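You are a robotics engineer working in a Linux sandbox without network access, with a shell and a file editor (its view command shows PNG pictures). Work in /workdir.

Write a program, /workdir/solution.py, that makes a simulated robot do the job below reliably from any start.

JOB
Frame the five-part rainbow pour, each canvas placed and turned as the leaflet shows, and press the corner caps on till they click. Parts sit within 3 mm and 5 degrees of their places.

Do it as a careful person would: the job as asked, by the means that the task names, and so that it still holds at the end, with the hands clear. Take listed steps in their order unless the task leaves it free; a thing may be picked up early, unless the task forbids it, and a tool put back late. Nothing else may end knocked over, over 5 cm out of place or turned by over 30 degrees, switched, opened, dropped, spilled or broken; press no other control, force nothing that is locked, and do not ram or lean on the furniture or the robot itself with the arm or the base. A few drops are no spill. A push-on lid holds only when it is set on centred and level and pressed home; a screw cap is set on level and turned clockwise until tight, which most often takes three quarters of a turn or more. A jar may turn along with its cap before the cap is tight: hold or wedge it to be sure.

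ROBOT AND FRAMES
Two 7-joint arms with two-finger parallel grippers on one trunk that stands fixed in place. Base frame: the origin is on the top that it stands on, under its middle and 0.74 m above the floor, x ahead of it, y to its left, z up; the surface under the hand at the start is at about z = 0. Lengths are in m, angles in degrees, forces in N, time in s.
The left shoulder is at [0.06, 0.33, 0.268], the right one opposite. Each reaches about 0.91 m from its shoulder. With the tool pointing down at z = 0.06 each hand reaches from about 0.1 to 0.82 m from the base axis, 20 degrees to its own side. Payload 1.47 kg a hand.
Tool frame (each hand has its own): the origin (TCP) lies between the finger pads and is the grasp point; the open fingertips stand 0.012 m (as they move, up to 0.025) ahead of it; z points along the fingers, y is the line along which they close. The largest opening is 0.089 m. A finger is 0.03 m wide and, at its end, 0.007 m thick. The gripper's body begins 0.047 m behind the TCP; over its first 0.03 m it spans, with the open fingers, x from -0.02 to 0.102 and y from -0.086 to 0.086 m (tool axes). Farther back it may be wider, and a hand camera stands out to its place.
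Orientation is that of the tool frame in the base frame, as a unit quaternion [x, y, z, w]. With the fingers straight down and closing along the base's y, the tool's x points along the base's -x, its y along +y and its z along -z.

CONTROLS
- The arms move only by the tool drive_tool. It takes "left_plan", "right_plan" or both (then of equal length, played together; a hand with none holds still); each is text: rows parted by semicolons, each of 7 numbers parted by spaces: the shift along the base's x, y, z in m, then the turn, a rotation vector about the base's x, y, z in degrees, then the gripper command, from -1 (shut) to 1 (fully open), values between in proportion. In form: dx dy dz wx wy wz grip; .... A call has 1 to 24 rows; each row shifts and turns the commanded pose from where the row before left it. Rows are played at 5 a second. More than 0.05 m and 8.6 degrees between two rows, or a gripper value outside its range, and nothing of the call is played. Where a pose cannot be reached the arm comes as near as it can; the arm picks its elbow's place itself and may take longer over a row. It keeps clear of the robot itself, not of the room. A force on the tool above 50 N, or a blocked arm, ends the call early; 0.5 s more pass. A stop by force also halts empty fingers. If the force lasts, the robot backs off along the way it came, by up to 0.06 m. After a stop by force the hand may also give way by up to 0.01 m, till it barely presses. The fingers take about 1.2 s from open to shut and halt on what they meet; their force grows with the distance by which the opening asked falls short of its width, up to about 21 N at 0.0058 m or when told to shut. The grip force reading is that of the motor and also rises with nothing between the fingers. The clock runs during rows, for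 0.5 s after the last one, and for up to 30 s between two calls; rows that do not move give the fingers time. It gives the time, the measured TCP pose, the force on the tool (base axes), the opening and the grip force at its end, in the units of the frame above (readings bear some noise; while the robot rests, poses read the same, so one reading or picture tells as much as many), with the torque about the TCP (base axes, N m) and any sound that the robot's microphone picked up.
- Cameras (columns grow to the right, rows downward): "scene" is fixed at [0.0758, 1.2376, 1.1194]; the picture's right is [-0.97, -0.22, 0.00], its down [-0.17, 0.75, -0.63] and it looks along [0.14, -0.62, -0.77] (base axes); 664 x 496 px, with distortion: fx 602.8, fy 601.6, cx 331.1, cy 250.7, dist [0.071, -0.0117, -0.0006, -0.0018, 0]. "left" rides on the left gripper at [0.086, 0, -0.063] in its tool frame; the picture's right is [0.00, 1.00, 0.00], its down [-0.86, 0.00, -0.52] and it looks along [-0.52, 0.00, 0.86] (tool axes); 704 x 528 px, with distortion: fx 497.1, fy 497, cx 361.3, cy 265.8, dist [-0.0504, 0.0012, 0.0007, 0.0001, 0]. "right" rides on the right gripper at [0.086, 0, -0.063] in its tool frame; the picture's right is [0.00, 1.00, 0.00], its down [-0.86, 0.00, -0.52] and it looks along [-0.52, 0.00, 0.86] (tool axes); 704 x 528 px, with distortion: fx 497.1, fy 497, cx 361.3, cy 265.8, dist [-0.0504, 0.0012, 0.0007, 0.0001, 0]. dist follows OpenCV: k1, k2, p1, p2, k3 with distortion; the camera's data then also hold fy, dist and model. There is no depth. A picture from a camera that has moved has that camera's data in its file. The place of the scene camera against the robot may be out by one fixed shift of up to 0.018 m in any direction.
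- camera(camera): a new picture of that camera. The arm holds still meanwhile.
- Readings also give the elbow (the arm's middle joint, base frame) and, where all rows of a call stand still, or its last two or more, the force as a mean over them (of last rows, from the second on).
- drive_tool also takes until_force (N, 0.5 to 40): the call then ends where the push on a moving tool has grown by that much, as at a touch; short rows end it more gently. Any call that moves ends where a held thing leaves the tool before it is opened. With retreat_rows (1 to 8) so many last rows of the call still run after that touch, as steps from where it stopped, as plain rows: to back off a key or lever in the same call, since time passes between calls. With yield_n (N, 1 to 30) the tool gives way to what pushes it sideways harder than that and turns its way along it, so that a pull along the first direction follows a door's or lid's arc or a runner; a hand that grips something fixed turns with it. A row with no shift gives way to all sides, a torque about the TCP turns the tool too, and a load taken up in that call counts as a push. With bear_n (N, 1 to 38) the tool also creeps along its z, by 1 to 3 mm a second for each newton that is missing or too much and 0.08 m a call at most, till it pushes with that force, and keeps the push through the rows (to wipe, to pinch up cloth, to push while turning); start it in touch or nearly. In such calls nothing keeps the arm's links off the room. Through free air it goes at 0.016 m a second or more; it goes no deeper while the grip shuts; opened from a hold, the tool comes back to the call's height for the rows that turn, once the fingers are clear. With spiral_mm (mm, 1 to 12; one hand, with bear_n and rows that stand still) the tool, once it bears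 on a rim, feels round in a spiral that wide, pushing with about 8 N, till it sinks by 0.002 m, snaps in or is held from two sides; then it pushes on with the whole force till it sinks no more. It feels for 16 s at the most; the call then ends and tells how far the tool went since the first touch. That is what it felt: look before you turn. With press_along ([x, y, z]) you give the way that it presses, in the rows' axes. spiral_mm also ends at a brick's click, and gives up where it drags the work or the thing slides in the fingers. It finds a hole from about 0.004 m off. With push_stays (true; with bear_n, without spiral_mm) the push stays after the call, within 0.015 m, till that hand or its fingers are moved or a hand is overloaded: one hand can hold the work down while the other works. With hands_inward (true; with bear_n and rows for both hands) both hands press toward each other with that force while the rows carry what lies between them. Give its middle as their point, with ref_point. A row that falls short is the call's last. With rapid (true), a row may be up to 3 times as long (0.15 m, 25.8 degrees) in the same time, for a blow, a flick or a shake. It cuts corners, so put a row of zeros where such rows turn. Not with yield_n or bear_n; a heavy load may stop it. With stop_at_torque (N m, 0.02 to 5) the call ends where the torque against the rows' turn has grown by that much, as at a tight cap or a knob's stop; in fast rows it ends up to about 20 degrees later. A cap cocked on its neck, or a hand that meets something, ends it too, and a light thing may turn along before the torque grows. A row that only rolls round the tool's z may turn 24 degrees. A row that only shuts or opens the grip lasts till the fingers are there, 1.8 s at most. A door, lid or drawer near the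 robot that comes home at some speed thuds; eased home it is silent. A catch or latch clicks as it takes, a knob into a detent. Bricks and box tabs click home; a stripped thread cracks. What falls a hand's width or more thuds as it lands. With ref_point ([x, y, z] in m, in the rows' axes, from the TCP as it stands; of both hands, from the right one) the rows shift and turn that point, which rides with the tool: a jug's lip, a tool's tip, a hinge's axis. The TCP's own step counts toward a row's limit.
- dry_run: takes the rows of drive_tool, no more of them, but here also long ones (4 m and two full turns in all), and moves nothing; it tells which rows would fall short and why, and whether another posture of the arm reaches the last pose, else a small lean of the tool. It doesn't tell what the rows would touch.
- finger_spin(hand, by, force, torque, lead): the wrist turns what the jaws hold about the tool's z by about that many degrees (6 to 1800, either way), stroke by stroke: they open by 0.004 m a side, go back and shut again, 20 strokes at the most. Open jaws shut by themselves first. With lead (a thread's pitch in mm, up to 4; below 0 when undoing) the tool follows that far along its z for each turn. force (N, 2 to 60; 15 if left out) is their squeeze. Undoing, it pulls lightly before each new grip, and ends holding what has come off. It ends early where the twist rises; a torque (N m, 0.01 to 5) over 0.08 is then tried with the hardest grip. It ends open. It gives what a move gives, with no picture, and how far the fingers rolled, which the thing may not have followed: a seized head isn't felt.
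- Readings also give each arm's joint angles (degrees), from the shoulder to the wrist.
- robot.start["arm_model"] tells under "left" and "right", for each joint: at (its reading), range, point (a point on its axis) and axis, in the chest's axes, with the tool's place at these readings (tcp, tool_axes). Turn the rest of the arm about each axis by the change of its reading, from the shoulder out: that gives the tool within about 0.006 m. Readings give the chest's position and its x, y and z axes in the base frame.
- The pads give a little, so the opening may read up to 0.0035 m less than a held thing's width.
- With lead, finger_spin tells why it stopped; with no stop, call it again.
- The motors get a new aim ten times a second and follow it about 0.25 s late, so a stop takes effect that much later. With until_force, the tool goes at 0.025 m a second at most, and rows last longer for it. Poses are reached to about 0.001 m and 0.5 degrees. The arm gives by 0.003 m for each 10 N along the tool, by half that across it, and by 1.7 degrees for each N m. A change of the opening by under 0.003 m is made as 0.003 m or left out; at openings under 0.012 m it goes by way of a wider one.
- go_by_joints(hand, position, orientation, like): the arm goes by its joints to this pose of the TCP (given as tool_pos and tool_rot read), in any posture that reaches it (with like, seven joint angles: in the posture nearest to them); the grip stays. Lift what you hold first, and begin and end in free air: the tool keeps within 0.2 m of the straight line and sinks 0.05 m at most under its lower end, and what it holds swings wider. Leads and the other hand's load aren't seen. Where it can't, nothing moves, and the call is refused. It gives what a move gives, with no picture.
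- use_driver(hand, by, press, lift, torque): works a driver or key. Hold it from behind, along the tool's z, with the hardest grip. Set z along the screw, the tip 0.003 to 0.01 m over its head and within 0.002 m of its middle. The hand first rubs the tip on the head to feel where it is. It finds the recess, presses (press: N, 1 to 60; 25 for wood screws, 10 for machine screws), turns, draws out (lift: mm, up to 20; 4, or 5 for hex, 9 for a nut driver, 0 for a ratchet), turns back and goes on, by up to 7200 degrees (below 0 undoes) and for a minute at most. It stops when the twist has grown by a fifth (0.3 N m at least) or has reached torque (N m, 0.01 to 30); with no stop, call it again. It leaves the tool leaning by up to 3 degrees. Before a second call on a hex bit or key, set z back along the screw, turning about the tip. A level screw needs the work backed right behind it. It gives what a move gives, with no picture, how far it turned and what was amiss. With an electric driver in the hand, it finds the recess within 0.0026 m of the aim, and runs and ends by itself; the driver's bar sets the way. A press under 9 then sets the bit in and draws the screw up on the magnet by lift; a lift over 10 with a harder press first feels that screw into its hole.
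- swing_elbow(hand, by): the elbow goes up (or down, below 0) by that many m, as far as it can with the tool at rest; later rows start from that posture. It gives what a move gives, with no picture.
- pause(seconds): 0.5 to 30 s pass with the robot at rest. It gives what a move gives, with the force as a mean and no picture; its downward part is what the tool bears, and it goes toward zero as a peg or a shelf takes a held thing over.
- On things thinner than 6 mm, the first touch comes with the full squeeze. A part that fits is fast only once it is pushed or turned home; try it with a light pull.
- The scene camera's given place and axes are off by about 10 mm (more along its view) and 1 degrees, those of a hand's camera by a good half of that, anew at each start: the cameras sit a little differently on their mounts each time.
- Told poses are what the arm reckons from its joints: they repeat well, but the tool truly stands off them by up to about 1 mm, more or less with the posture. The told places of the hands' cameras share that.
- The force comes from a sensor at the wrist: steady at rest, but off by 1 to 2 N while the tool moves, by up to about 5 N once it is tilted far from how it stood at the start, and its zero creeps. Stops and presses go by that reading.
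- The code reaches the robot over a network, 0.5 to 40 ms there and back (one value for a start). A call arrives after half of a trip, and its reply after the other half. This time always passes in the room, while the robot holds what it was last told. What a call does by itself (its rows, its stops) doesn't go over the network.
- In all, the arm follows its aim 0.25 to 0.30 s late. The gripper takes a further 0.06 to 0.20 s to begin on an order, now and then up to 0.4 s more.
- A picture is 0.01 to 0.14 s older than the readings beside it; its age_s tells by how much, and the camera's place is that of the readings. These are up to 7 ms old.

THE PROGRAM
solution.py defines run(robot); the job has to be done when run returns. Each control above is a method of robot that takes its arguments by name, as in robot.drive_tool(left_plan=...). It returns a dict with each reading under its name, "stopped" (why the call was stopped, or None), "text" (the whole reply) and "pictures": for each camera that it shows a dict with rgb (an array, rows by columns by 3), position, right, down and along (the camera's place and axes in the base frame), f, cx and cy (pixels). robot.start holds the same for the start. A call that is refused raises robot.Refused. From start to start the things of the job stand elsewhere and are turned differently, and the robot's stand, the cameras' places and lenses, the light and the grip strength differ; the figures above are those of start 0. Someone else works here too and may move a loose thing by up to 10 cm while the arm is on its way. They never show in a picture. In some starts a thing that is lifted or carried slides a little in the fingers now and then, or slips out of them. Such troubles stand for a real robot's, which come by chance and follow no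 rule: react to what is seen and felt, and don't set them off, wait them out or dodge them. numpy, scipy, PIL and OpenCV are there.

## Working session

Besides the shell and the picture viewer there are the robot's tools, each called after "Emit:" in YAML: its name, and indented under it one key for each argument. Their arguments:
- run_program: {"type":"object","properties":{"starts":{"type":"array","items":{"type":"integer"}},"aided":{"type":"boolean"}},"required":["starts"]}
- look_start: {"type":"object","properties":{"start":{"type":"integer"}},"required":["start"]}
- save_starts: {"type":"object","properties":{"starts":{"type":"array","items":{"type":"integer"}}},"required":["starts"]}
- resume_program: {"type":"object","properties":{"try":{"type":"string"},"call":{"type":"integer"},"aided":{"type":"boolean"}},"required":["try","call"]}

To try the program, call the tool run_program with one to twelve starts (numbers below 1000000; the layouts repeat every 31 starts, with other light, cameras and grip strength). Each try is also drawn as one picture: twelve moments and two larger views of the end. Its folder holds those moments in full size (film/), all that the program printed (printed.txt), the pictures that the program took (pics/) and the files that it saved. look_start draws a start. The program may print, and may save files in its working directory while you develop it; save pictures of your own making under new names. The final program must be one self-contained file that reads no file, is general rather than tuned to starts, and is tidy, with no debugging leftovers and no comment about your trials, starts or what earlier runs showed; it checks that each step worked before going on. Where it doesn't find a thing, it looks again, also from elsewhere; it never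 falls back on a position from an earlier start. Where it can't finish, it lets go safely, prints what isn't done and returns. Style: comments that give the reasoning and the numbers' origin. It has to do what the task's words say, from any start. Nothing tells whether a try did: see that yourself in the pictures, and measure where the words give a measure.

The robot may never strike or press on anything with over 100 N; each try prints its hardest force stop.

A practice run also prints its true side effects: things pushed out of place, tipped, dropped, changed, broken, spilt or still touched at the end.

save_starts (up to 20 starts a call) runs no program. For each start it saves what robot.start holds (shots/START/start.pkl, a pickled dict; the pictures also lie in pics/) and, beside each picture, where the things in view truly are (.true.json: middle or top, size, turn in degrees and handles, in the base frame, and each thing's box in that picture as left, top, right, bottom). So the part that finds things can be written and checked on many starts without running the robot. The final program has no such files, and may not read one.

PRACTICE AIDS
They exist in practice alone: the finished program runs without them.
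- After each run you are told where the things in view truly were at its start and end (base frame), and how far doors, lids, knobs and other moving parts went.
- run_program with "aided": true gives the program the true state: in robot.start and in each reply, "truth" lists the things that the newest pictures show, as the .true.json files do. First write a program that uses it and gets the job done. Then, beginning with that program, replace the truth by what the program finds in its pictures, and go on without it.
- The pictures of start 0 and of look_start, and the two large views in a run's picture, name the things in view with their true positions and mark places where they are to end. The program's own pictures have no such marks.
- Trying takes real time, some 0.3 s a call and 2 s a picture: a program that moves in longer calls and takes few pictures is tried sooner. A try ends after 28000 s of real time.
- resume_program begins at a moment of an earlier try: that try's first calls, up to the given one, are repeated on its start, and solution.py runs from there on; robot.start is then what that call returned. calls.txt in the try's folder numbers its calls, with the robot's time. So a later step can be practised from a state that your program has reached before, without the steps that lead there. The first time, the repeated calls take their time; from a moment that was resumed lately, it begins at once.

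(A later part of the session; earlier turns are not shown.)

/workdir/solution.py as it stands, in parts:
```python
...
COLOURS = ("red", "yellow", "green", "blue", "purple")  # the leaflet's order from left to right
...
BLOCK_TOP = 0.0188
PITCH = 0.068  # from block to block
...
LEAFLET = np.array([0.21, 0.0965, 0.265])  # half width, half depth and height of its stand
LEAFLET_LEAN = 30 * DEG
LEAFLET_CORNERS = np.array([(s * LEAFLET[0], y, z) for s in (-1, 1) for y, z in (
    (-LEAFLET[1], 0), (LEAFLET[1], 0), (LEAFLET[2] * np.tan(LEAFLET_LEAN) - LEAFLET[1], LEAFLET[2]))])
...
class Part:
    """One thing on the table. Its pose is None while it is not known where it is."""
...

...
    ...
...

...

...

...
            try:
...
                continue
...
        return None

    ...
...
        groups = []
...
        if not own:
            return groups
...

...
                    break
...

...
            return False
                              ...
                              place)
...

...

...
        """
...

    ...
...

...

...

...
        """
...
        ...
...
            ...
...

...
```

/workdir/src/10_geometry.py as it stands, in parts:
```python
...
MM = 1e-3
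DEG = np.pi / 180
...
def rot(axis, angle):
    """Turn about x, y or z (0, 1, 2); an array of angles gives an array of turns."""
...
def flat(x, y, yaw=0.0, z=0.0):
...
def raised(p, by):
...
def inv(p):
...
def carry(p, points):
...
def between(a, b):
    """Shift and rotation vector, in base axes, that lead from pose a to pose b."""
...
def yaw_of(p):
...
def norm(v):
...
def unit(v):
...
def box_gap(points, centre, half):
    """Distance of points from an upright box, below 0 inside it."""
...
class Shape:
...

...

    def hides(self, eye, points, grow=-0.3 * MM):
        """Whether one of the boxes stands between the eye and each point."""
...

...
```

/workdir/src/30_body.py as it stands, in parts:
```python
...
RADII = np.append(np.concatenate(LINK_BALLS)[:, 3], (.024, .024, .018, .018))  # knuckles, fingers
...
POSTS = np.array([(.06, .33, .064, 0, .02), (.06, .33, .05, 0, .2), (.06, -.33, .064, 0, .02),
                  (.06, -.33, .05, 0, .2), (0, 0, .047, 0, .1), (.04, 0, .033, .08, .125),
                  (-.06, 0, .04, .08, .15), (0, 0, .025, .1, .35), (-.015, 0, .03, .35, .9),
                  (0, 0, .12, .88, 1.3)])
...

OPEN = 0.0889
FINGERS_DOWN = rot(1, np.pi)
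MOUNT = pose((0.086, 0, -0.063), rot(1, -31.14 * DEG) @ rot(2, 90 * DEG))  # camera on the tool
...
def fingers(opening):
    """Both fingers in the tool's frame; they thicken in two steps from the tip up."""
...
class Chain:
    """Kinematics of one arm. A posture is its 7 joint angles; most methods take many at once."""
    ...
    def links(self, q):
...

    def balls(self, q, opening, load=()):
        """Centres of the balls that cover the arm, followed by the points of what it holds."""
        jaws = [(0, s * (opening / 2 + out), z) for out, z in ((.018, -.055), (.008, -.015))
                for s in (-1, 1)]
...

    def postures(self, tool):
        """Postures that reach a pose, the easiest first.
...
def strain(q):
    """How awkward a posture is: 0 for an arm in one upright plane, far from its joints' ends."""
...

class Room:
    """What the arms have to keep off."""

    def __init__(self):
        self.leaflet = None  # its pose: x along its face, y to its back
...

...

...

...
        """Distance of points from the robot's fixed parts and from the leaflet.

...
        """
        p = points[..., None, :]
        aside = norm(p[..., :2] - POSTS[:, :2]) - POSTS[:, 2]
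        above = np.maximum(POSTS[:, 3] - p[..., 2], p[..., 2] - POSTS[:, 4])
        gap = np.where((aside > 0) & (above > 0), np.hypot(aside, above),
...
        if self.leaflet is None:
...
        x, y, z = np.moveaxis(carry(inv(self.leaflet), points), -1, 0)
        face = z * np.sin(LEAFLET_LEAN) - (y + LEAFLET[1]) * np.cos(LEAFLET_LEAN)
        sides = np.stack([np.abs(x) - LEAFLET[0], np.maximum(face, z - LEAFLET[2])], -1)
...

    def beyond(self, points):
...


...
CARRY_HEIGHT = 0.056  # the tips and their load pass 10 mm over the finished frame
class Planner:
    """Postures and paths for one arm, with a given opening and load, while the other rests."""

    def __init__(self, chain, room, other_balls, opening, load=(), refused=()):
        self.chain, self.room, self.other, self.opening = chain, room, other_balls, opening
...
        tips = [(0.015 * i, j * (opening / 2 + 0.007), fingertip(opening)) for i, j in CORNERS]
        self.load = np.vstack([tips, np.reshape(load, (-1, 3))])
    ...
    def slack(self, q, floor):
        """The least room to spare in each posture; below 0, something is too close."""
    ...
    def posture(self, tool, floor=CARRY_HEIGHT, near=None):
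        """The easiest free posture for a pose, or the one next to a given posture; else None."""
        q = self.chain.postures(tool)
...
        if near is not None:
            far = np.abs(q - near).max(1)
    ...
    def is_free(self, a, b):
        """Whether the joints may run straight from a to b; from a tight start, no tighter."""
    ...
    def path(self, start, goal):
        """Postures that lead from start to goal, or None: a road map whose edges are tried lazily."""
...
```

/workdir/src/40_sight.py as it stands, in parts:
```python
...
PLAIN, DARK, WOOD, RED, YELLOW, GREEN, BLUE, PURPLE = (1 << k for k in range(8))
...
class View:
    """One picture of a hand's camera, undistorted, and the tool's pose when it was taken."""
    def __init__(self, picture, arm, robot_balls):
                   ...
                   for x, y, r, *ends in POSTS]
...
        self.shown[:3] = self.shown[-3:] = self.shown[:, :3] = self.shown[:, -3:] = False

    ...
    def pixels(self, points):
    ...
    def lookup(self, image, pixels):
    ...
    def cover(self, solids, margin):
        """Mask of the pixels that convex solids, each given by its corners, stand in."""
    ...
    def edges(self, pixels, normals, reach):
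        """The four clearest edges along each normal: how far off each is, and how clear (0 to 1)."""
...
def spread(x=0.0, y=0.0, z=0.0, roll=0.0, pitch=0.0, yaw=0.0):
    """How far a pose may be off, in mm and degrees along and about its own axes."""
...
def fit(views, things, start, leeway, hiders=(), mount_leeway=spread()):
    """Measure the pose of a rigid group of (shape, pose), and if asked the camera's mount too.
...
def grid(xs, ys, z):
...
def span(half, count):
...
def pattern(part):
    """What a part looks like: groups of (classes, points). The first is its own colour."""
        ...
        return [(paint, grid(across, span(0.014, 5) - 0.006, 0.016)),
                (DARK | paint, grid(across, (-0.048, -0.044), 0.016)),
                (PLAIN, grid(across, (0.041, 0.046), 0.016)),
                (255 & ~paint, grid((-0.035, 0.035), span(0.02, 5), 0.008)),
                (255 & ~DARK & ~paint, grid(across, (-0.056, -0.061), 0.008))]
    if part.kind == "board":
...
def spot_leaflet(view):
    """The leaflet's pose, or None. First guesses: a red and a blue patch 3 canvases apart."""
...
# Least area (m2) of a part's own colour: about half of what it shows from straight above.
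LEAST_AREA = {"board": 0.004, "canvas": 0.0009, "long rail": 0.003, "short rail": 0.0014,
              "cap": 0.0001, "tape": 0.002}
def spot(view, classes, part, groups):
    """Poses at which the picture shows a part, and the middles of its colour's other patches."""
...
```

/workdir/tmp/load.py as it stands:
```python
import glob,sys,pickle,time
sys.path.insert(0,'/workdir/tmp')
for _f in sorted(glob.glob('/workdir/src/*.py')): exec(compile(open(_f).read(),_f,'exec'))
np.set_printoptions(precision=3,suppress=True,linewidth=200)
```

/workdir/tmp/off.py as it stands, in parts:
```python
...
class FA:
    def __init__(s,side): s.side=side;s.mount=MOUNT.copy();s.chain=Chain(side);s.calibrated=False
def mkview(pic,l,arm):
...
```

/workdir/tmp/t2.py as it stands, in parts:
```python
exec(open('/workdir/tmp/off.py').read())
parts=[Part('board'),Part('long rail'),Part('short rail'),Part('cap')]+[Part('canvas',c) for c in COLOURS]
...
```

View /workdir/tmp/a.png

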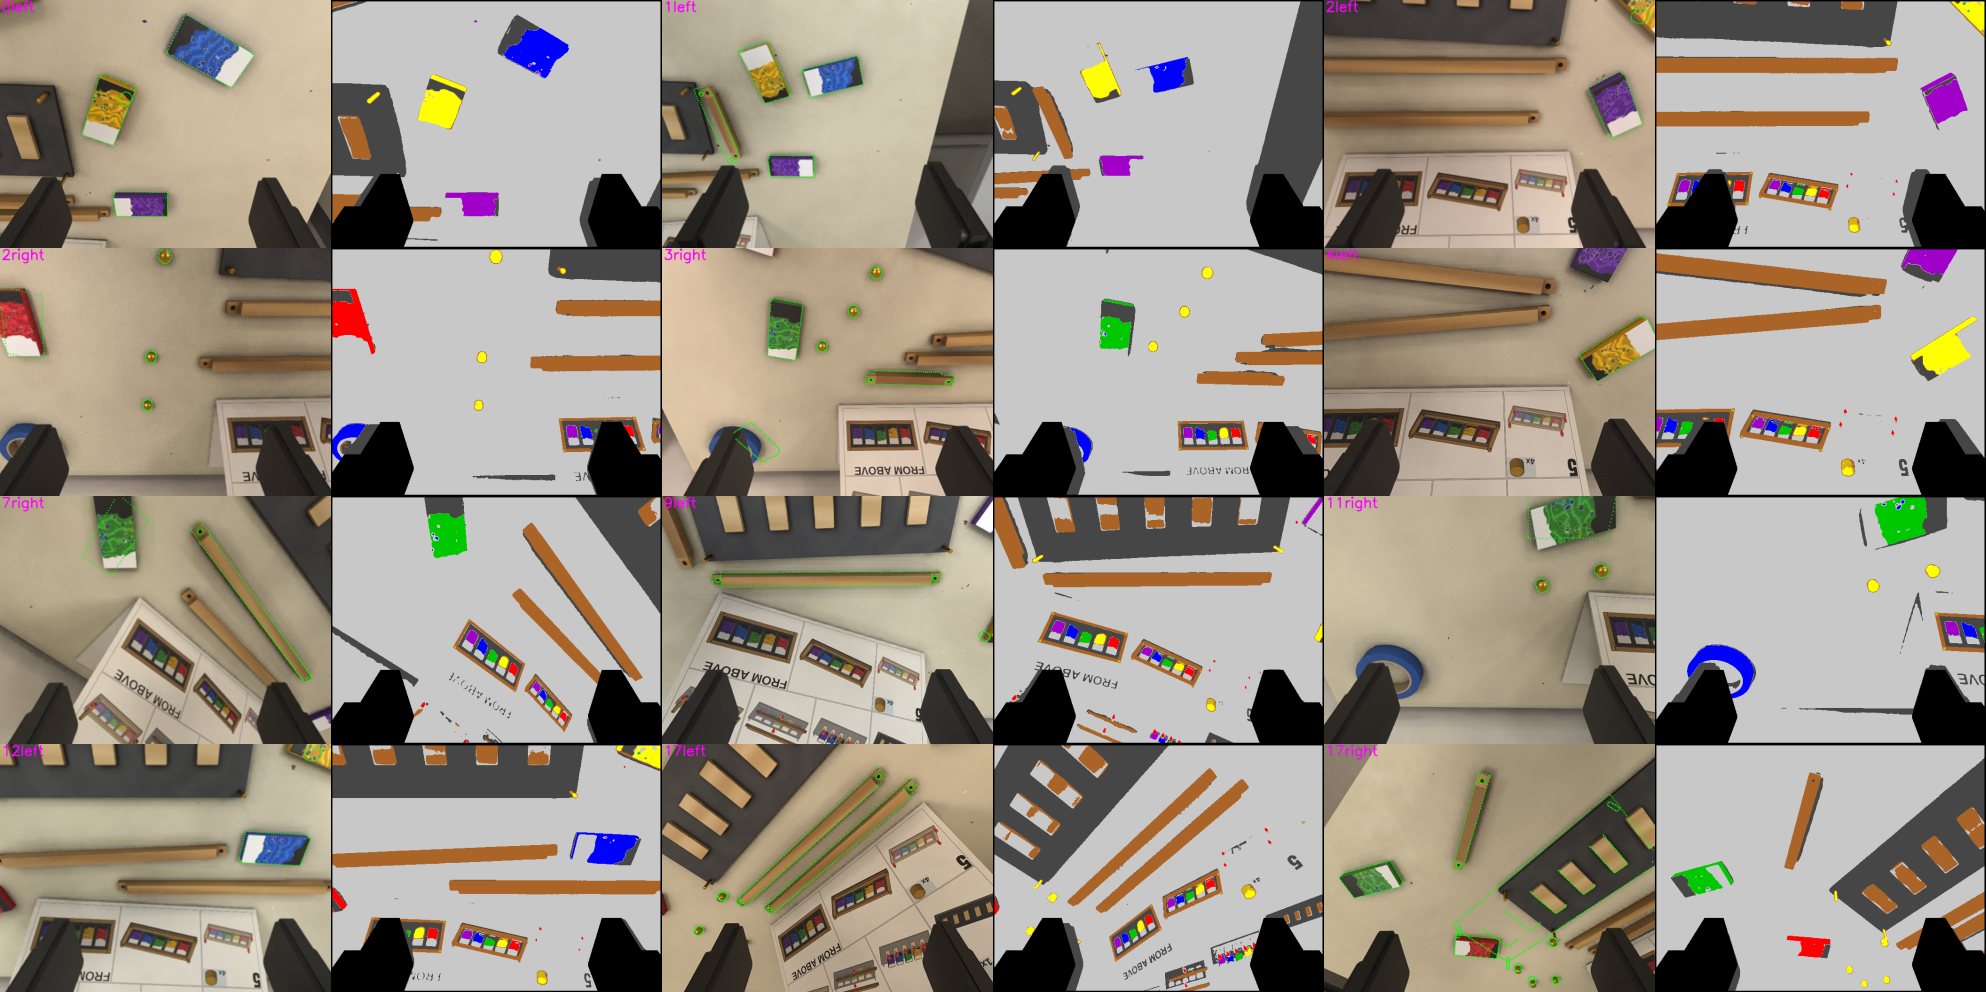

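```bash
cd /workdir && python3 - <<'EOF'
p='/workdir/src/40_sight.py';s=open(p).read()
s=s.replace('''        solids += [carry(self.tool, piece) for piece in fingers(arm.width).pieces]
        self.shown = ~self.cover(solids, 3)
''','''        jaws = [carry(self.tool, piece) for piece in fingers(arm.width).pieces]
        self.shown = ~self.cover(solids, 3) & ~self.cover(jaws, 5 if arm.calibrated else 35)
''')
s=s.replace("(DARK, grid(across, (-0.047, -0.044), 0.016))","(DARK | paint, grid(across, (-0.048, -0.044), 0.016))").replace("(0.038, 0.045)","(0.041, 0.046)").replace("(255 & ~DARK, grid(across, -0.061, 0.008))","(255 & ~DARK & ~paint, grid(across, (-0.056, -0.061), 0.008))")
open(p,'w').write(s)
p='/workdir/tmp/off.py';s=open(p).read()
s=s.replace("s.chain=Chain(side)","s.chain=Chain(side);s.calibrated=False")
open(p,'w').write(s)
EOF
cat > src/50_arm.py <<'EOF'


# ---------------------------------------------------------------- moving an arm

class Setback(Exception):
    """A step did not go as planned. The job looks at how things stand and tries anew."""


class Arm:
    """One arm with its gripper and camera."""

    def __init__(self, robot, side, room, readings):
        self.robot, self.side, self.room, self.readings = robot, side, room, readings
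        self.chain = Chain(side)
        self.other = None
        self.mount, self.calibrated = MOUNT, False
        self.aim, self.opening = self.pose, self.width  # as last commanded
        self.part, self.hold = None, None  # what it holds, and its pose in the tool's frame
        self.refused = []  # postures that the robot would not take

    def read(self, name):
        return np.array(self.readings[f"{self.side}_{name}"], float)

    @property
    def pose(self):
        return pose(self.read("tool_pos"), Rotation.from_quat(self.read("tool_rot")).as_matrix())

    @property
    def posture(self):
        return self.read("joint angles") * DEG * self.chain.signs

    @property
    def width(self):
        return float(np.clip(self.read("grip_width"), 0, OPEN))

    def balls(self):
        return self.chain.balls(self.posture, self.width)

    def planner(self, opening=None, shape=None, hold=None, other_rests=False):
        """A planner for the arm as it is, or as it will be with another opening and load."""
        if shape is None and self.part:
            shape, hold = self.part.shape, self.hold
        load = () if shape is None else carry(hold, shape.rim(0.025, 0))
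        other = self.other.chain.balls(self.other.rest(), OPEN) if other_rests else self.other.balls()
        return Planner(self.chain, self.room, other, self.width if opening is None else opening,
                       load, self.refused)

    def rest(self):
        """Folded up on the arm's outer side, with the tips well above the table."""
        return DEG * np.array([85 * self.chain.outward, -32, 0, 156, 0, 56, 0])

    def call(self, control, **arguments):
        reply = getattr(self.robot, control)(**arguments)
        self.readings.update(reply)
        return reply

    def travel(self, posture, tool=None):
        """Go to a posture on a free path; the other arm makes way if there is none."""
        planner = self.planner()
        if not planner.is_free(self.posture, posture) and not self.other.part:
            alone = self.planner(other_rests=True)
            if alone.is_free(self.posture, posture) or planner.slack(posture[None], 0)[0] < 0.02:
                self.other.follow(self.other.planner().path(self.other.posture, self.other.rest()))
        self.follow(self.planner().path(self.posture, posture), tool)

    def follow(self, path, tool=None):
        if path is None:
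            raise Setback(f"the {self.side} arm has no free path")
        stops = [q for a, b in zip(path, path[1:]) for q in self.legs(a, b)]
        for k, posture in enumerate(stops):
            goal = tool if tool is not None and k == len(stops) - 1 else self.chain.tool(posture)
            try:
                reply = self.call(
                    "go_by_joints", hand=self.side, position=goal[:3, 3].tolist(),
                    orientation=Rotation.from_matrix(goal[:3, :3]).as_quat().tolist(),
                    like=(posture * self.chain.signs / DEG).tolist())
            except self.robot.Refused:
                self.refused += [posture, stops[-1]]
                raise Setback(f"the robot refused a posture of the {self.side} arm") from None
            self.arrive(goal, reply)

    def legs(self, a, b):
        """Cut a joint move till the tool bulges by under 45 mm, which go_by_joints takes as it is."""
        ends = self.chain.links(np.array([a, (a + b) / 2, b]))[-1][0]
        bulge = (ends[1] - (ends[0] + ends[2]) / 2) * (0.3, 0.3, 1)
        return [b] if norm(bulge) < 0.045 else self.legs(a, (a + b) / 2) + self.legs((a + b) / 2, b)

    def arrive(self, goal, reply):
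        shift, turn = between(self.pose, goal)
        give = 0.4 * MM * norm(self.read("force"))  # the arm yields by about 0.3 mm a newton
        if reply["stopped"] or norm(shift) > 4 * MM + give or norm(turn) > 4 * DEG:
            self.aim = self.pose
            if not reply["stopped"]:
                self.refused.append(self.posture)
            raise Setback(f"{self.side} arm: {reply['stopped'] or 'it fell short of its aim'}")
        self.aim = goal

    def rows(self, goal, step):
        shift, turn = between(self.aim, goal)
        count = int(max(1, np.ceil(norm(shift) / step), np.ceil(norm(turn) / (8 * DEG))))
        return [np.append(shift, turn / DEG) / count] * count

    def play(self, rows, **options):
        grip = np.clip(2 * self.opening / OPEN - 1, -1, 1)
        plan = "; ".join(" ".join(f"{v:.6f}" for v in (*row, grip)) for row in rows)
        return self.call("drive_tool", **{f"{self.side}_plan": plan}, **options)

    def drive(self, goal, step=0.03, still=0):
        """Move straight to a pose, by `step` a row; rows that stand still give a steady force."""
        self.arrive(goal, self.play(self.rows(goal, step) + [np.zeros(6)] * still))

    def feel(self, goal, force, step=0.005):
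        """Move straight toward a pose, and tell whether a touch ended the move first."""
        reply = self.play(self.rows(goal, step), until_force=force)
        if reply["stopped"] and "as much as was asked" in reply["stopped"]:
            self.aim = pose(self.pose[:3, 3], goal[:3, :3])
            return True
        self.arrive(goal, reply)
        return False

    def grip(self, opening):
        if abs(opening - self.opening) > 0.1 * MM:
            self.opening = opening
            self.play([np.zeros(6)])

    def look(self):
        picture = self.robot.camera(camera=self.side)["pictures"][self.side]
        own = list(zip(self.balls(), RADII))[:-9]  # the hand itself is behind its camera
        return View(picture, self, own + list(zip(self.other.balls(), RADII)))

    def viewpoint(self, points, distance, headings, tilts=(31, 15, 0, 48, -14)):
        """Cost, posture and pose of the best place to see the points from, or None.

        A heading is the way from the TCP to its camera. The tool is tilted about the line along
        which it closes; at 31 degrees the camera looks straight down.
        """
        planner, middle, offers = self.planner(other_rests=True), np.mean(points, 0), []
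        for heading, tilt, far in itertools.product(headings, tilts, (1, 0.8, 1.25)):
            camera = pose(turn=rot(2, heading + np.pi) @ rot(1, tilt * DEG) @ FINGERS_DOWN) @ MOUNT
            # The aim lies a little above the picture's middle, away from the fingers.
            camera[:3, 3] = middle - far * distance * camera[:3, :3] @ (0, -0.12, 1)
            x, y, z = carry(inv(camera), points).T
            framed = (np.abs(x) < np.where(y > 0.1 * z, 0.26, 0.64) * z) & (np.abs(y) < 0.48 * z)
            rays = np.linspace(points, camera[:3, 3], 24)[1:]
            blocked = (self.room.gaps(rays, unknown=False).min(0) < 0.004) | (
                norm(rays[..., None, :] - planner.other) < RADII + 0.015).any((0, 2)) | (
                norm(rays - self.chain.shoulder) < 0.08).any(0)
            missed = np.mean(~framed | blocked)
            if missed < 0.7:
                offers.append((10 * missed + 2 * (missed > 0) + (abs(tilt - 28) / 35) ** 2
                               + 2 * abs(far - 1), camera @ inv(MOUNT)))
        best = None
        for cost, tool in sorted(offers, key=lambda offer: offer[0]):
            if best and cost > best[0]:
                break
            posture = planner.posture(tool, floor=CARRY_HEIGHT + 0.01)
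            if posture is not None:
                cost += 0.6 * strain(posture) + 0.15 * np.abs(posture - self.posture).max()
                if best is None or cost < best[0]:
                    best = cost, posture, tool
        return best
EOF
cat > src/60_table.py <<'EOF'


# ---------------------------------------------------------------- knowing the table

HEADINGS = np.arange(0, 360, 30) * DEG
ALONE = np.eye(4)


class Table:
    """Where everything lies, found and kept up to date with the two hands' cameras."""

    def __init__(self, arms, room):
        self.arms, self.room = arms, room
        self.board, self.tape = Part("board"), Part("tape")
        self.parts = [Part("canvas", colour) for colour in COLOURS] + [
            Part(kind) for kind in ["long rail"] * 2 + ["short rail"] * 2 + ["cap"] * 4]
        self.seated = {}  # each part that sits on the board, and its pose in the board's frame
        self.views = []  # of the latest search

    def known(self, but=()):
        return [p for p in [self.board, self.tape] + self.parts
                if p.pose is not None and p not in but]

    def frame(self):
        """The board and what sits on it, as one rigid group."""
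        return [(self.board.shape, ALONE)] + [(p.shape, on) for p, on in self.seated.items()]

    def put(self, part, place):
        part.pose = place
        self.room.spots += [tuple(p) for p in carry(place, part.shape.rim(1, 0))[:, :2]]
        if part is self.board:
            for seated, on in self.seated.items():
                seated.pose = place @ on

    def measure(self, part, views, leeway, start=None, **options):
        """Fit a part's outline; for the board, that of all that sits on it too."""
        whole = part is self.board
        hiders = [(p.shape, p.pose) for p in self.known([part, *(self.seated if whole else ())])]
        hiders += [(v.arm.part.shape, v.tool @ v.arm.hold) for v in views if v.arm.part]
        return fit(views, self.frame() if whole else [(part.shape, ALONE)],
                   part.pose if start is None else start, leeway, hiders, **options)

    def look_at(self, points, distance, arms=None, headings=HEADINGS, **options):
        """A picture of some points, by the arm that gets there best; None if neither does."""
        offers = [(arm.viewpoint(points, distance, headings, **options), arm)
                  for arm in arms or self.arms]
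        offers = [(offer[0] + norm(np.mean(points, 0) - arm.chain.shoulder), arm, *offer[1:])
                  for offer, arm in offers if offer]
        for _, arm, posture, tool in sorted(offers, key=lambda offer: offer[0]):
            try:
                arm.travel(posture, tool)
            except Setback as setback:
                print("A viewpoint is left out:", setback)
                continue
            if arm.planner(OPEN).slack(posture[None], CARRY_HEIGHT)[0] > 0:
                arm.grip(OPEN)  # wide open, the fingers hide least
            return arm.look()
        return None

    # ---- finding

    def board_pattern(self):
        """The board's pattern, less what the seated parts hide, and with their own colours."""
        groups = []
        for bits, points in pattern(self.board):
            for part, on in self.seated.items():
                gap = box_gap(carry(inv(on), points), part.shape.centre, part.shape.half)
                points = points[gap > (0.012 if bits == DARK else 0.002)]
            if len(points):
                groups.append((bits, points))
        own = [(pattern(p)[0][0], carry(on, pattern(p)[0][1])) for p, on in self.seated.items()]
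        if not own:
            return groups
        anything = functools.reduce(lambda a, b: a | b, [bits for bits, _ in own], DARK)
        return [(anything, pattern(self.board)[0][1])] + groups + own

    def take_in(self, view, wanted):
        """Find the wanted parts in a picture. Returns places of their colours that are left over."""
        leftover = []
        for name in dict.fromkeys(part.name for part in wanted):
            alike = [part for part in wanted if part.name == name and part.pose is None]
            while alike:
                part = alike.pop()
                solids = [carry(p.pose, piece) for p in self.known() for piece in p.shape.pieces]
                if self.room.leaflet is not None:
                    solids.append(carry(self.room.leaflet, LEAFLET_CORNERS * (1, 0.85, 1)))
                classes = np.where(view.cover(solids, 2) & view.shown, PLAIN, view.classes)
                groups = self.board_pattern() if part is self.board else pattern(part)
                places, others = spot(view, classes.astype(np.uint8), part, groups)
                if not any(self.accept(part, view, place) for place in places):
                    if part is not self.tape:
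                        leftover += [(part, p) for p in others + [p[:3, 3] for p in places]]
                    break
        return leftover

    def accept(self, part, view, place):
        """Take a find if the picture shows nearly all of it and its outline lies on edges."""
        if view.lookup(view.shown, view.pixels(carry(place, part.shape.rim(0.01, 0.01)))).mean() < 0.9:
            return False
        turn = 0 if part.kind in ("cap", "tape") else 0.25 / part.shape.half.max()
        result = self.measure(part, [view], spread(4, 4, 0 if view.arm.calibrated else 6, yaw=turn),
                              place)
        reach = min(norm(result.pose[:2, 3] - arm.chain.shoulder[:2]) for arm in self.arms)
        if result.share < 0.7 or reach > 0.9:  # true finds show 0.8 and more, false ones about 0.5
            return False
        self.put(part, flat(*result.pose[:2, 3], yaw_of(result.pose)))
        return True

    def search(self, wanted, around=(0.38, 0.1), reuse=False):
        """Look over the table, outward from a place, till the leaflet and these parts are found.

        Patches of a wanted colour are looked at first. A second round looks from closer by and
        from other sides.
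        """
        def missing():
            return self.room.leaflet is None or any(p.pose is None for p in wanted)

        earlier, self.views = self.views if reuse else [], []
        for distance, headings in ((0.52, HEADINGS), (0.36, HEADINGS + 15 * DEG)):
            unseen = grid(np.arange(-0.06, 0.85, 0.04), span(1.08, 55), 0.01)
            reach = np.minimum(*(norm((unseen - arm.chain.shoulder)[:, :2]) for arm in self.arms))
            unseen, leads, followed = unseen[reach < 0.8], [], [np.full(3, 9.0)]
            while missing():
                unseen = unseen[self.room.gaps(unseen, unknown=False) > 0.01]
                leads = [(part, p) for part, p in leads if part.pose is None and self.is_bare(p)
                         and norm(np.array(followed) - p).min() > 0.05]
                if earlier:
                    view = earlier.pop(0)
                elif leads:
                    part, place = leads.pop(np.argmin([norm(p[:2] - around) for _, p in leads]))
                    followed.append(place)
                    size = min(part.shape.half.max(), 0.1) + 0.01
                    view = self.look_at(place + grid(span(size, 3), span(size, 3), 0),
                                        distance * (0.6 + 4 * size), headings=headings)
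                elif len(unseen):
                    worth = np.exp(-norm(unseen[:, :2] - around) / 0.15)
                    close = norm(unseen[:, None] - unseen) < 0.28 * distance
                    chosen = close[np.argmax(close @ worth)]
                    view = self.look_at(unseen[chosen], distance, headings=headings)
                    unseen = unseen[~chosen]
                else:
                    break
                if view:
                    self.views.append(view)
                    if self.room.leaflet is None:
                        self.room.set_leaflet(spot_leaflet(view))
                    leads += self.take_in(view, [self.tape] + wanted)
                    inner = cv2.erode(view.shown.astype(np.uint8), np.ones((41, 41), np.uint8))
                    steep = unit(view.camera[:3, 3] - unseen)[:, 2] > 0.6
                    unseen = unseen[~(steep & (view.lookup(inner, view.pixels(unseen)) > 0))]
        return not missing()

    def is_bare(self, point):
        """Whether a place lies within reach and clear of all that is known."""
        reach = min(norm((point - arm.chain.shoulder)[:2]) for arm in self.arms)
        return (reach < 0.82 and point[0] > -0.08 and self.room.gaps(point, unknown=False) > 0
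                and self.gaps(point[None])[0] > 0.005)

    def gaps(self, points, but=()):
        """Distance of points from the known parts, on the level."""
        gaps = [box_gap(carry(inv(p.pose), points)[:, :2], p.shape.centre[:2], p.shape.half[:2])
                for p in self.known(but)]
        return np.min(gaps + [np.ones(len(points))], 0)

    def calibrate(self, arm):
        """Find how the camera sits on the hand, by seeing the board from several sides.

        The mount may be off by 10 mm and half a degree, and the pins leave 0.5 mm of play.
        """
        blocks = carry(self.board.pose, grid(np.arange(-2, 3) * PITCH, 0, BLOCK_TOP))
        middle = blocks[np.argmin(np.abs(norm((blocks - arm.chain.shoulder)[:, :2]) - 0.36)
                                  + 0.3 * norm(blocks - blocks[2]))]
        away = np.arctan2(*(middle - arm.chain.shoulder)[1::-1])
        views = [self.look_at(middle + grid(span(0.02, 2), span(0.02, 2), 0), distance, [arm],
                              away + DEG * (turn + span(30, 5)), tilts=tilts)
                 for distance, turn, tilts in ((0.36, -100, (15, 0, 31)), (0.18, -110, (0, 15)),
                                               (0.2, 0, (0, 15, 31)), (0.18, 110, (0, 15)),
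                                               (0.32, 90, (15, 0, 31)))]
        views = [view for view in views if view]
        if len(views) < 3:
            raise Setback(f"the {arm.side} camera cannot see the board from enough sides")
        # One view alone first: that leaves the others within the reach of the edge search.
        for some, board, mount in ((views[:1], spread(4, 4, yaw=0.6), spread(1, 1, 6, 0.1, 0.1, 0.1)),
                                   (views, spread(3, 3, yaw=0.4), spread(3, 3, 3, 0.4, 0.4, 0.4)),
                                   (views, spread(2, 2, yaw=0.3), spread(2, 2, 2, 0.3, 0.3, 0.3))):
            result = self.measure(self.board, some, board, mount_leeway=mount)
            arm.mount = arm.mount @ result.mount
            self.put(self.board, result.pose)
        if result.share < 0.6:
            arm.mount = MOUNT
            raise Setback(f"the {arm.side} camera's pictures of the board do not agree")
        arm.calibrated = True
        self.views += views
EOF
python3 - <<'EOF'
p='/workdir/src/10_geometry.py';s=open(p).read()
s=s.replace('''    def hides(self''','''    def rim(self, step, z):
        """Points round the box that holds the shape, at a height and at most a step apart."""
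        xs, ys = (np.linspace(-h, h, 2 + int(2 * h / step)) for h in self.half[:2])
        return np.array([(x, y, z) for x in xs for y in ys
                         if x in xs[[0, -1]] or y in ys[[0, -1]]])

    def hides(self''')
open(p,'w').write(s)
p='/workdir/src/30_body.py';s=open(p).read()
a=s.index('class Room:');b=s.index('CLEAR = ')
s=s[:a]+'''class Room:
    """What the arms have to keep off."""

    def __init__(self):
        self.leaflet = None  # its pose: x along its face, y to its back
        # Walls are not looked for. The arms keep over what is known to be open: the room round
        # their own bases, and round whatever has been seen to stand on the table.
        self.open = np.zeros((0, 2))
        self.widen(BASES, 0.40)

    def widen(self, places, radius=0.15):
        ring = radius * rot(2, np.arange(12) * 30 * DEG)[:, :2, 0]
        known = np.vstack([self.open] + [place[:2] + ring for place in places])
        self.open = cv2.convexHull(np.round(known, 2).astype(np.float32))[:, 0].astype(float)

    def set_leaflet(self, place):
        if place is not None:
            self.leaflet = place
            self.widen(carry(place, LEAFLET_CORNERS[::3]))

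    def gaps(self, points, unknown=True):
        """Distance of points from the robot's fixed parts and from the leaflet.

        While the leaflet is unknown, it counts as standing anywhere but close to the bases.
        """
        p = points[..., None, :]
        aside = norm(p[..., :2] - POSTS[:, :2]) - POSTS[:, 2]
        above = np.maximum(POSTS[:, 3] - p[..., 2], p[..., 2] - POSTS[:, 4])
        gap = np.where((aside > 0) & (above > 0), np.hypot(aside, above),
                       np.maximum(aside, above)).min(-1)
        if self.leaflet is None:
            near = 0.25 - norm(p[..., :2] - BASES).min(-1)
            return np.minimum(gap, np.maximum(points[..., 2] - LEAFLET[2], near)) if unknown else gap
        x, y, z = np.moveaxis(carry(inv(self.leaflet), points), -1, 0)
        face = z * np.sin(LEAFLET_LEAN) - (y + LEAFLET[1]) * np.cos(LEAFLET_LEAN)
        sides = np.stack([np.abs(x) - LEAFLET[0], np.maximum(face, z - LEAFLET[2])], -1)
        return np.minimum(gap, norm(np.maximum(sides, 0)) + np.minimum(sides.max(-1), 0))

    def beyond(self, points):
        """How far points stand out of the room that is known to be open."""
        out = unit(np.roll(self.open, -1, 0) - self.open)[:, ::-1] * (1, -1)
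        return (points[..., :2] @ out.T - np.sum(self.open * out, 1)).max(-1)


'''+s[b:]
s=s.replace("OPEN = 0.0889\n","BASES = np.array([(0.06, 0.33), (0.06, -0.33)])\n\nOPEN = 0.0889\n").replace(".88, 1.3)])\n\nBASES",".88, 1.3)])\nBASES")
s=s.replace('''opening, load=()):
        self.chain, self.room, self.other, self.opening = chain, room, other_balls, opening
''','''opening, load=(), refused=()):
        self.chain, self.room, self.other, self.opening = chain, room, other_balls, opening
        self.refused = refused
''')
s=s.replace('''        q = self.chain.postures(tool)
        if near''','''        q = self.chain.postures(tool)
        for refused in self.refused:
            q = q[np.abs(q - refused).max(1) > 12 * DEG]
        if near''')
open(p,'w').write(s)
p='/workdir/src/60_table.py';s=open(p).read()
s=s.replace("self.room.spots += [tuple(p) for p in carry(place, part.shape.rim(1, 0))[:, :2]]","if part is not self.tape:\n            self.room.widen(carry(place, part.shape.rim(1, 0)))")
open(p,'w').write(s)
EOF
cat > tmp/dev_head.py <<'EOF'

# ======== DEV
import pickle, time
np.set_printoptions(precision=2, suppress=True, linewidth=200)
TRUTH={};NV=[0]
def tname(t): return t['name'].replace(' mini','').replace('frame ','').replace('corner ','').replace('backboard','board').replace('masking ','')
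class Spy:
    def __init__(s,r): s.r=r;s.start=r.start;s.Refused=r.Refused;s.last=r.start;s.n=0
    def __getattr__(s,k):
        def f(**a):
            try: r=getattr(s.r,k)(**a)
            except s.Refused as e: print('   REFUSED',k,np.round(a.get('position',0),3),np.round(a.get('like',0)),'from',s.last[a.get('hand','left')+'_joint angles'],str(e)[:200]);raise
            s.n+=1
            if k=='camera':
                pickle.dump((r,s.last),open(f'v{NV[0]}.pkl','wb'));NV[0]+=1
                for t in r.get('truth') or []: TRUTH[tname(t),tuple(t['centre'])]=t
            else: s.last=r
            return r
        return f
def setup(robot):
    robot=Spy(robot);room=Room();rd=dict(robot.start);arms=[Arm(robot,s,room,rd) for s in('left','right')];arms[0].other,arms[1].other=arms[::-1]
    room.widen([a.pose[:3,3] for a in arms]);return robot,room,arms,Table(arms,room)
def report(table):
    o=[]
    for p in [table.board]+table.parts:
        c=[t for (n,_),t in TRUTH.items() if n==p.name]
        if p.pose is None: o.append(p.name+' MISSING')
        elif c:
            e=min(norm(p.pose[:2,3]-t['centre'][:2]) for t in c);o.append('%.1f'%(e/MM) if e<.003 else '%s OFF %.0f'%(p.name,e/MM))
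    print('errors',' '.join(o))
EOF
cat > tmp/e_survey.py <<'EOF'
def run(robot):
    robot,room,arms,table=setup(robot);t0=time.process_time()
    def st(x): print(x,'views',NV[0],'calls',robot.n,'clock',robot.last['clock'],'cpu %.1f'%(time.process_time()-t0))
    for a in arms: a.drive(raised(a.aim,max(0.34-a.aim[2,3],0)))
    table.search([table.board]);st('board');report(table)
    for a in arms:
        table.calibrate(a);d=inv(MOUNT)@a.mount;print(d[:3,3]/MM,between(np.eye(4),d)[1]/DEG,table.board.pose[:2,3]/MM,yaw_of(table.board.pose)/DEG)
    st('cal')
    table.search(table.parts,reuse=True);st('all');report(table);print('leaf',room.leaflet[:2,3]/MM,yaw_of(room.leaflet)/DEG,[(t['centre'],t['yaw']) for (n,_),t in TRUTH.items() if 'leaf' in n])
EOF
cat > mk.sh <<'EOF'
#!/bin/sh
# mk.sh            -> final solution.py ; mk.sh tmp/x.py -> dev build
cd /workdir
if [ -n "$1" ]; then cat src/*.py tmp/dev_head.py "$@" > solution.py; else cat src/*.py > solution.py; fi
python3 -m py_compile solution.py
EOF
chmod +x mk.sh; ./mk.sh tmp/e_survey.py
```

```text
(no output)
```

Emit:
run_program:
  starts: [2,7]
  aided: true

```text
start 2: the program crashed; ended at 26 s after 18 calls; force stops 0; side effects: none; picture: runs/011_start2/film.png
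truly, at the start (base frame, m): frame backboard middle [0.316, 0.088, 0.02], turned -93.0 degrees; red mini canvas middle [0.459, -0.406, 0.008], turned -90.0 degrees; yellow mini canvas middle [0.353, 0.397, 0.008], turned -36.0 degrees; green mini canvas middle [0.288, -0.259, 0.008], turned 41.0 degrees; blue mini canvas middle [0.425, 0.53, 0.008], turned -94.0 degrees; purple mini canvas middle [0.503, 0.387, 0.008], turned -58.0 degrees; long frame rail middle [0.435, 0.1, 0.01], turned -90.0 degrees; short frame rail middle [0.262, 0.561, 0.01], turned -159.0 degrees; long frame rail middle [0.526, 0.067, 0.01], turned -90.0 degrees; short frame rail middle [0.144, 0.035, 0.01], turned 49.0 degrees; corner cap middle [0.368, -0.184, 0.008], turned 107.0 degrees; corner cap middle [0.616, -0.218, 0.008], turned 159.0 degrees; corner cap middle [0.035, -0.116, 0.008], turned -90.0 degrees; corner cap middle [0.516, -0.208, 0.008], turned 79.0 degrees; frame leaflet middle [0.697, 0.119, 0.133], turned -89.0 degrees
truly, at the end (base frame, m): frame backboard middle [0.316, 0.088, 0.02], turned -93.0 degrees; red mini canvas middle [0.459, -0.406, 0.008], turned -90.0 degrees; yellow mini canvas middle [0.353, 0.397, 0.008], turned -36.0 degrees; green mini canvas middle [0.288, -0.259, 0.008], turned 41.0 degrees; blue mini canvas middle [0.425, 0.53, 0.008], turned -94.0 degrees; purple mini canvas middle [0.503, 0.387, 0.008], turned -58.0 degrees; long frame rail middle [0.435, 0.1, 0.01], turned -90.0 degrees; short frame rail middle [0.262, 0.561, 0.01], turned -159.0 degrees; long frame rail middle [0.526, 0.067, 0.01], turned -90.0 degrees; short frame rail middle [0.144, 0.035, 0.01], turned 49.0 degrees; corner cap middle [0.368, -0.184, 0.008],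 turned 107.0 degrees; corner cap middle [0.035, -0.116, 0.008], turned -90.0 degrees; corner cap middle [0.516, -0.208, 0.008], turned 79.0 degrees; frame leaflet middle [0.697, 0.119, 0.133], turned -89.0 degrees
board views 1 calls 5 clock 5.7 cpu 0.7
errors board OFF 4 red canvas MISSING yellow canvas MISSING green canvas MISSING blue canvas MISSING purple canvas MISSING long rail MISSING long rail MISSING short rail MISSING short rail MISSING cap MISSING cap MISSING cap MISSING cap MISSING
[  2.37   3.07 -11.54] [ 0.42  0.29 -0.01] [314.99  88.28] 87.36911584074353
A viewpoint is left out: the left arm has no free path
A viewpoint is left out: the left arm has no free path
A viewpoint is left out: the left arm has no free path
A viewpoint is left out: the left arm has no free path
Traceback (most recent call last):
  File "solution.py", line 1203, in run
    table.calibrate(a);d=inv(MOUNT)@a.mount;print(d[:3,3]/MM,between(np.eye(4),d)[1]/DEG,table.board.pose[:2,3]/MM,yaw_of(table.board.pose)/DEG)
    ~~~~~~~~~~~~~~~^^^
  File "solution.py", line 1154, in calibrate
    raise Setback(f"the {arm.side} camera cannot see the board from enough sides")
<run_path>.Setback: the right camera cannot see the board from enough sides

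start 7: the program crashed; ended at 16 s after 15 calls; force stops 0; side effects: none; picture: runs/011_start7/film.png
truly, at the start (base frame, m): frame backboard middle [0.357, 0.209, 0.02], turned -135.0 degrees; red mini canvas middle [0.23, 0.351, 0.008], turned -23.0 degrees; yellow mini canvas middle [0.609, 0.416, 0.008], turned 76.0 degrees; green mini canvas middle [0.357, -0.14, 0.008], turned -89.0 degrees; blue mini canvas middle [0.719, 0.52, 0.008], turned -154.0 degrees; purple mini canvas middle [0.76, 0.324, 0.008], turned -142.0 degrees; long frame rail middle [0.497, 0.1, 0.01], turned -140.0 degrees; short frame rail middle [0.444, 0.45, 0.01], turned 141.0 degrees; long frame rail middle [0.592, 0.096, 0.01], turned 43.0 degrees; short frame rail middle [0.146, 0.004, 0.01], turned -42.0 degrees; corner cap middle [0.097, -0.202, 0.008], turned 139.0 degrees; corner cap middle [0.115, 0.196, 0.008], turned -114.0 degrees; corner cap middle [0.227, -0.073, 0.008], turned 131.0 degrees; corner cap middle [0.044, 0.12, 0.008], turned -114.0 degrees; frame leaflet middle [0.676, -0.031, 0.133], turned -134.0 degrees
truly, at the end (base frame, m): frame backboard middle [0.357, 0.209, 0.02], turned -135.0 degrees; red mini canvas middle [0.23, 0.351, 0.008], turned -23.0 degrees; yellow mini canvas middle [0.609, 0.416, 0.008], turned 76.0 degrees; green mini canvas middle [0.357, -0.14, 0.008], turned -89.0 degrees; blue mini canvas middle [0.719, 0.52, 0.008], turned -154.0 degrees; purple mini canvas middle [0.76, 0.324, 0.008], turned -142.0 degrees; long frame rail middle [0.497, 0.1, 0.01], turned -140.0 degrees; short frame rail middle [0.444, 0.45, 0.01], turned 141.0 degrees; long frame rail middle [0.592, 0.096, 0.01], turned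 43.0 degrees; short frame rail middle [0.146, 0.004, 0.01], turned -42.0 degrees; corner cap middle [0.097, -0.202, 0.008], turned 139.0 degrees; corner cap middle [0.115, 0.196, 0.008], turned -114.0 degrees; corner cap middle [0.227, -0.073, 0.008], turned 131.0 degrees; corner cap middle [0.044, 0.12, 0.008], turned -114.0 degrees; frame leaflet middle [0.676, -0.031, 0.133], turned -134.0 degrees
board views 1 calls 5 clock 5.5 cpu 0.7
errors board OFF 10 red canvas MISSING yellow canvas MISSING green canvas MISSING blue canvas MISSING purple canvas MISSING long rail MISSING long rail MISSING short rail MISSING short rail MISSING cap MISSING cap MISSING cap MISSING cap MISSING
[-0.48  2.05  9.47] [-0.58  0.55 -0.47] [357.37 208.29] -134.9144996283871
A viewpoint is left out: the left arm has no free path
A viewpoint is left out: the left arm has no free path
A viewpoint is left out: the left arm has no free path
A viewpoint is left out: the left arm has no free path
A viewpoint is left out: the left arm has no free path
Traceback (most recent call last):
  File "solution.py", line 1203, in run
    table.calibrate(a);d=inv(MOUNT)@a.mount;print(d[:3,3]/MM,between(np.eye(4),d)[1]/DEG,table.board.pose[:2,3]/MM,yaw_of(table.board.pose)/DEG)
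    ~~~~~~~~~~~~~~~^^^
  File "solution.py", line 1154, in calibrate
    raise Setback(f"the {arm.side} camera cannot see the board from enough sides")
<run_path>.Setback: the right camera cannot see the board from enough sides
```

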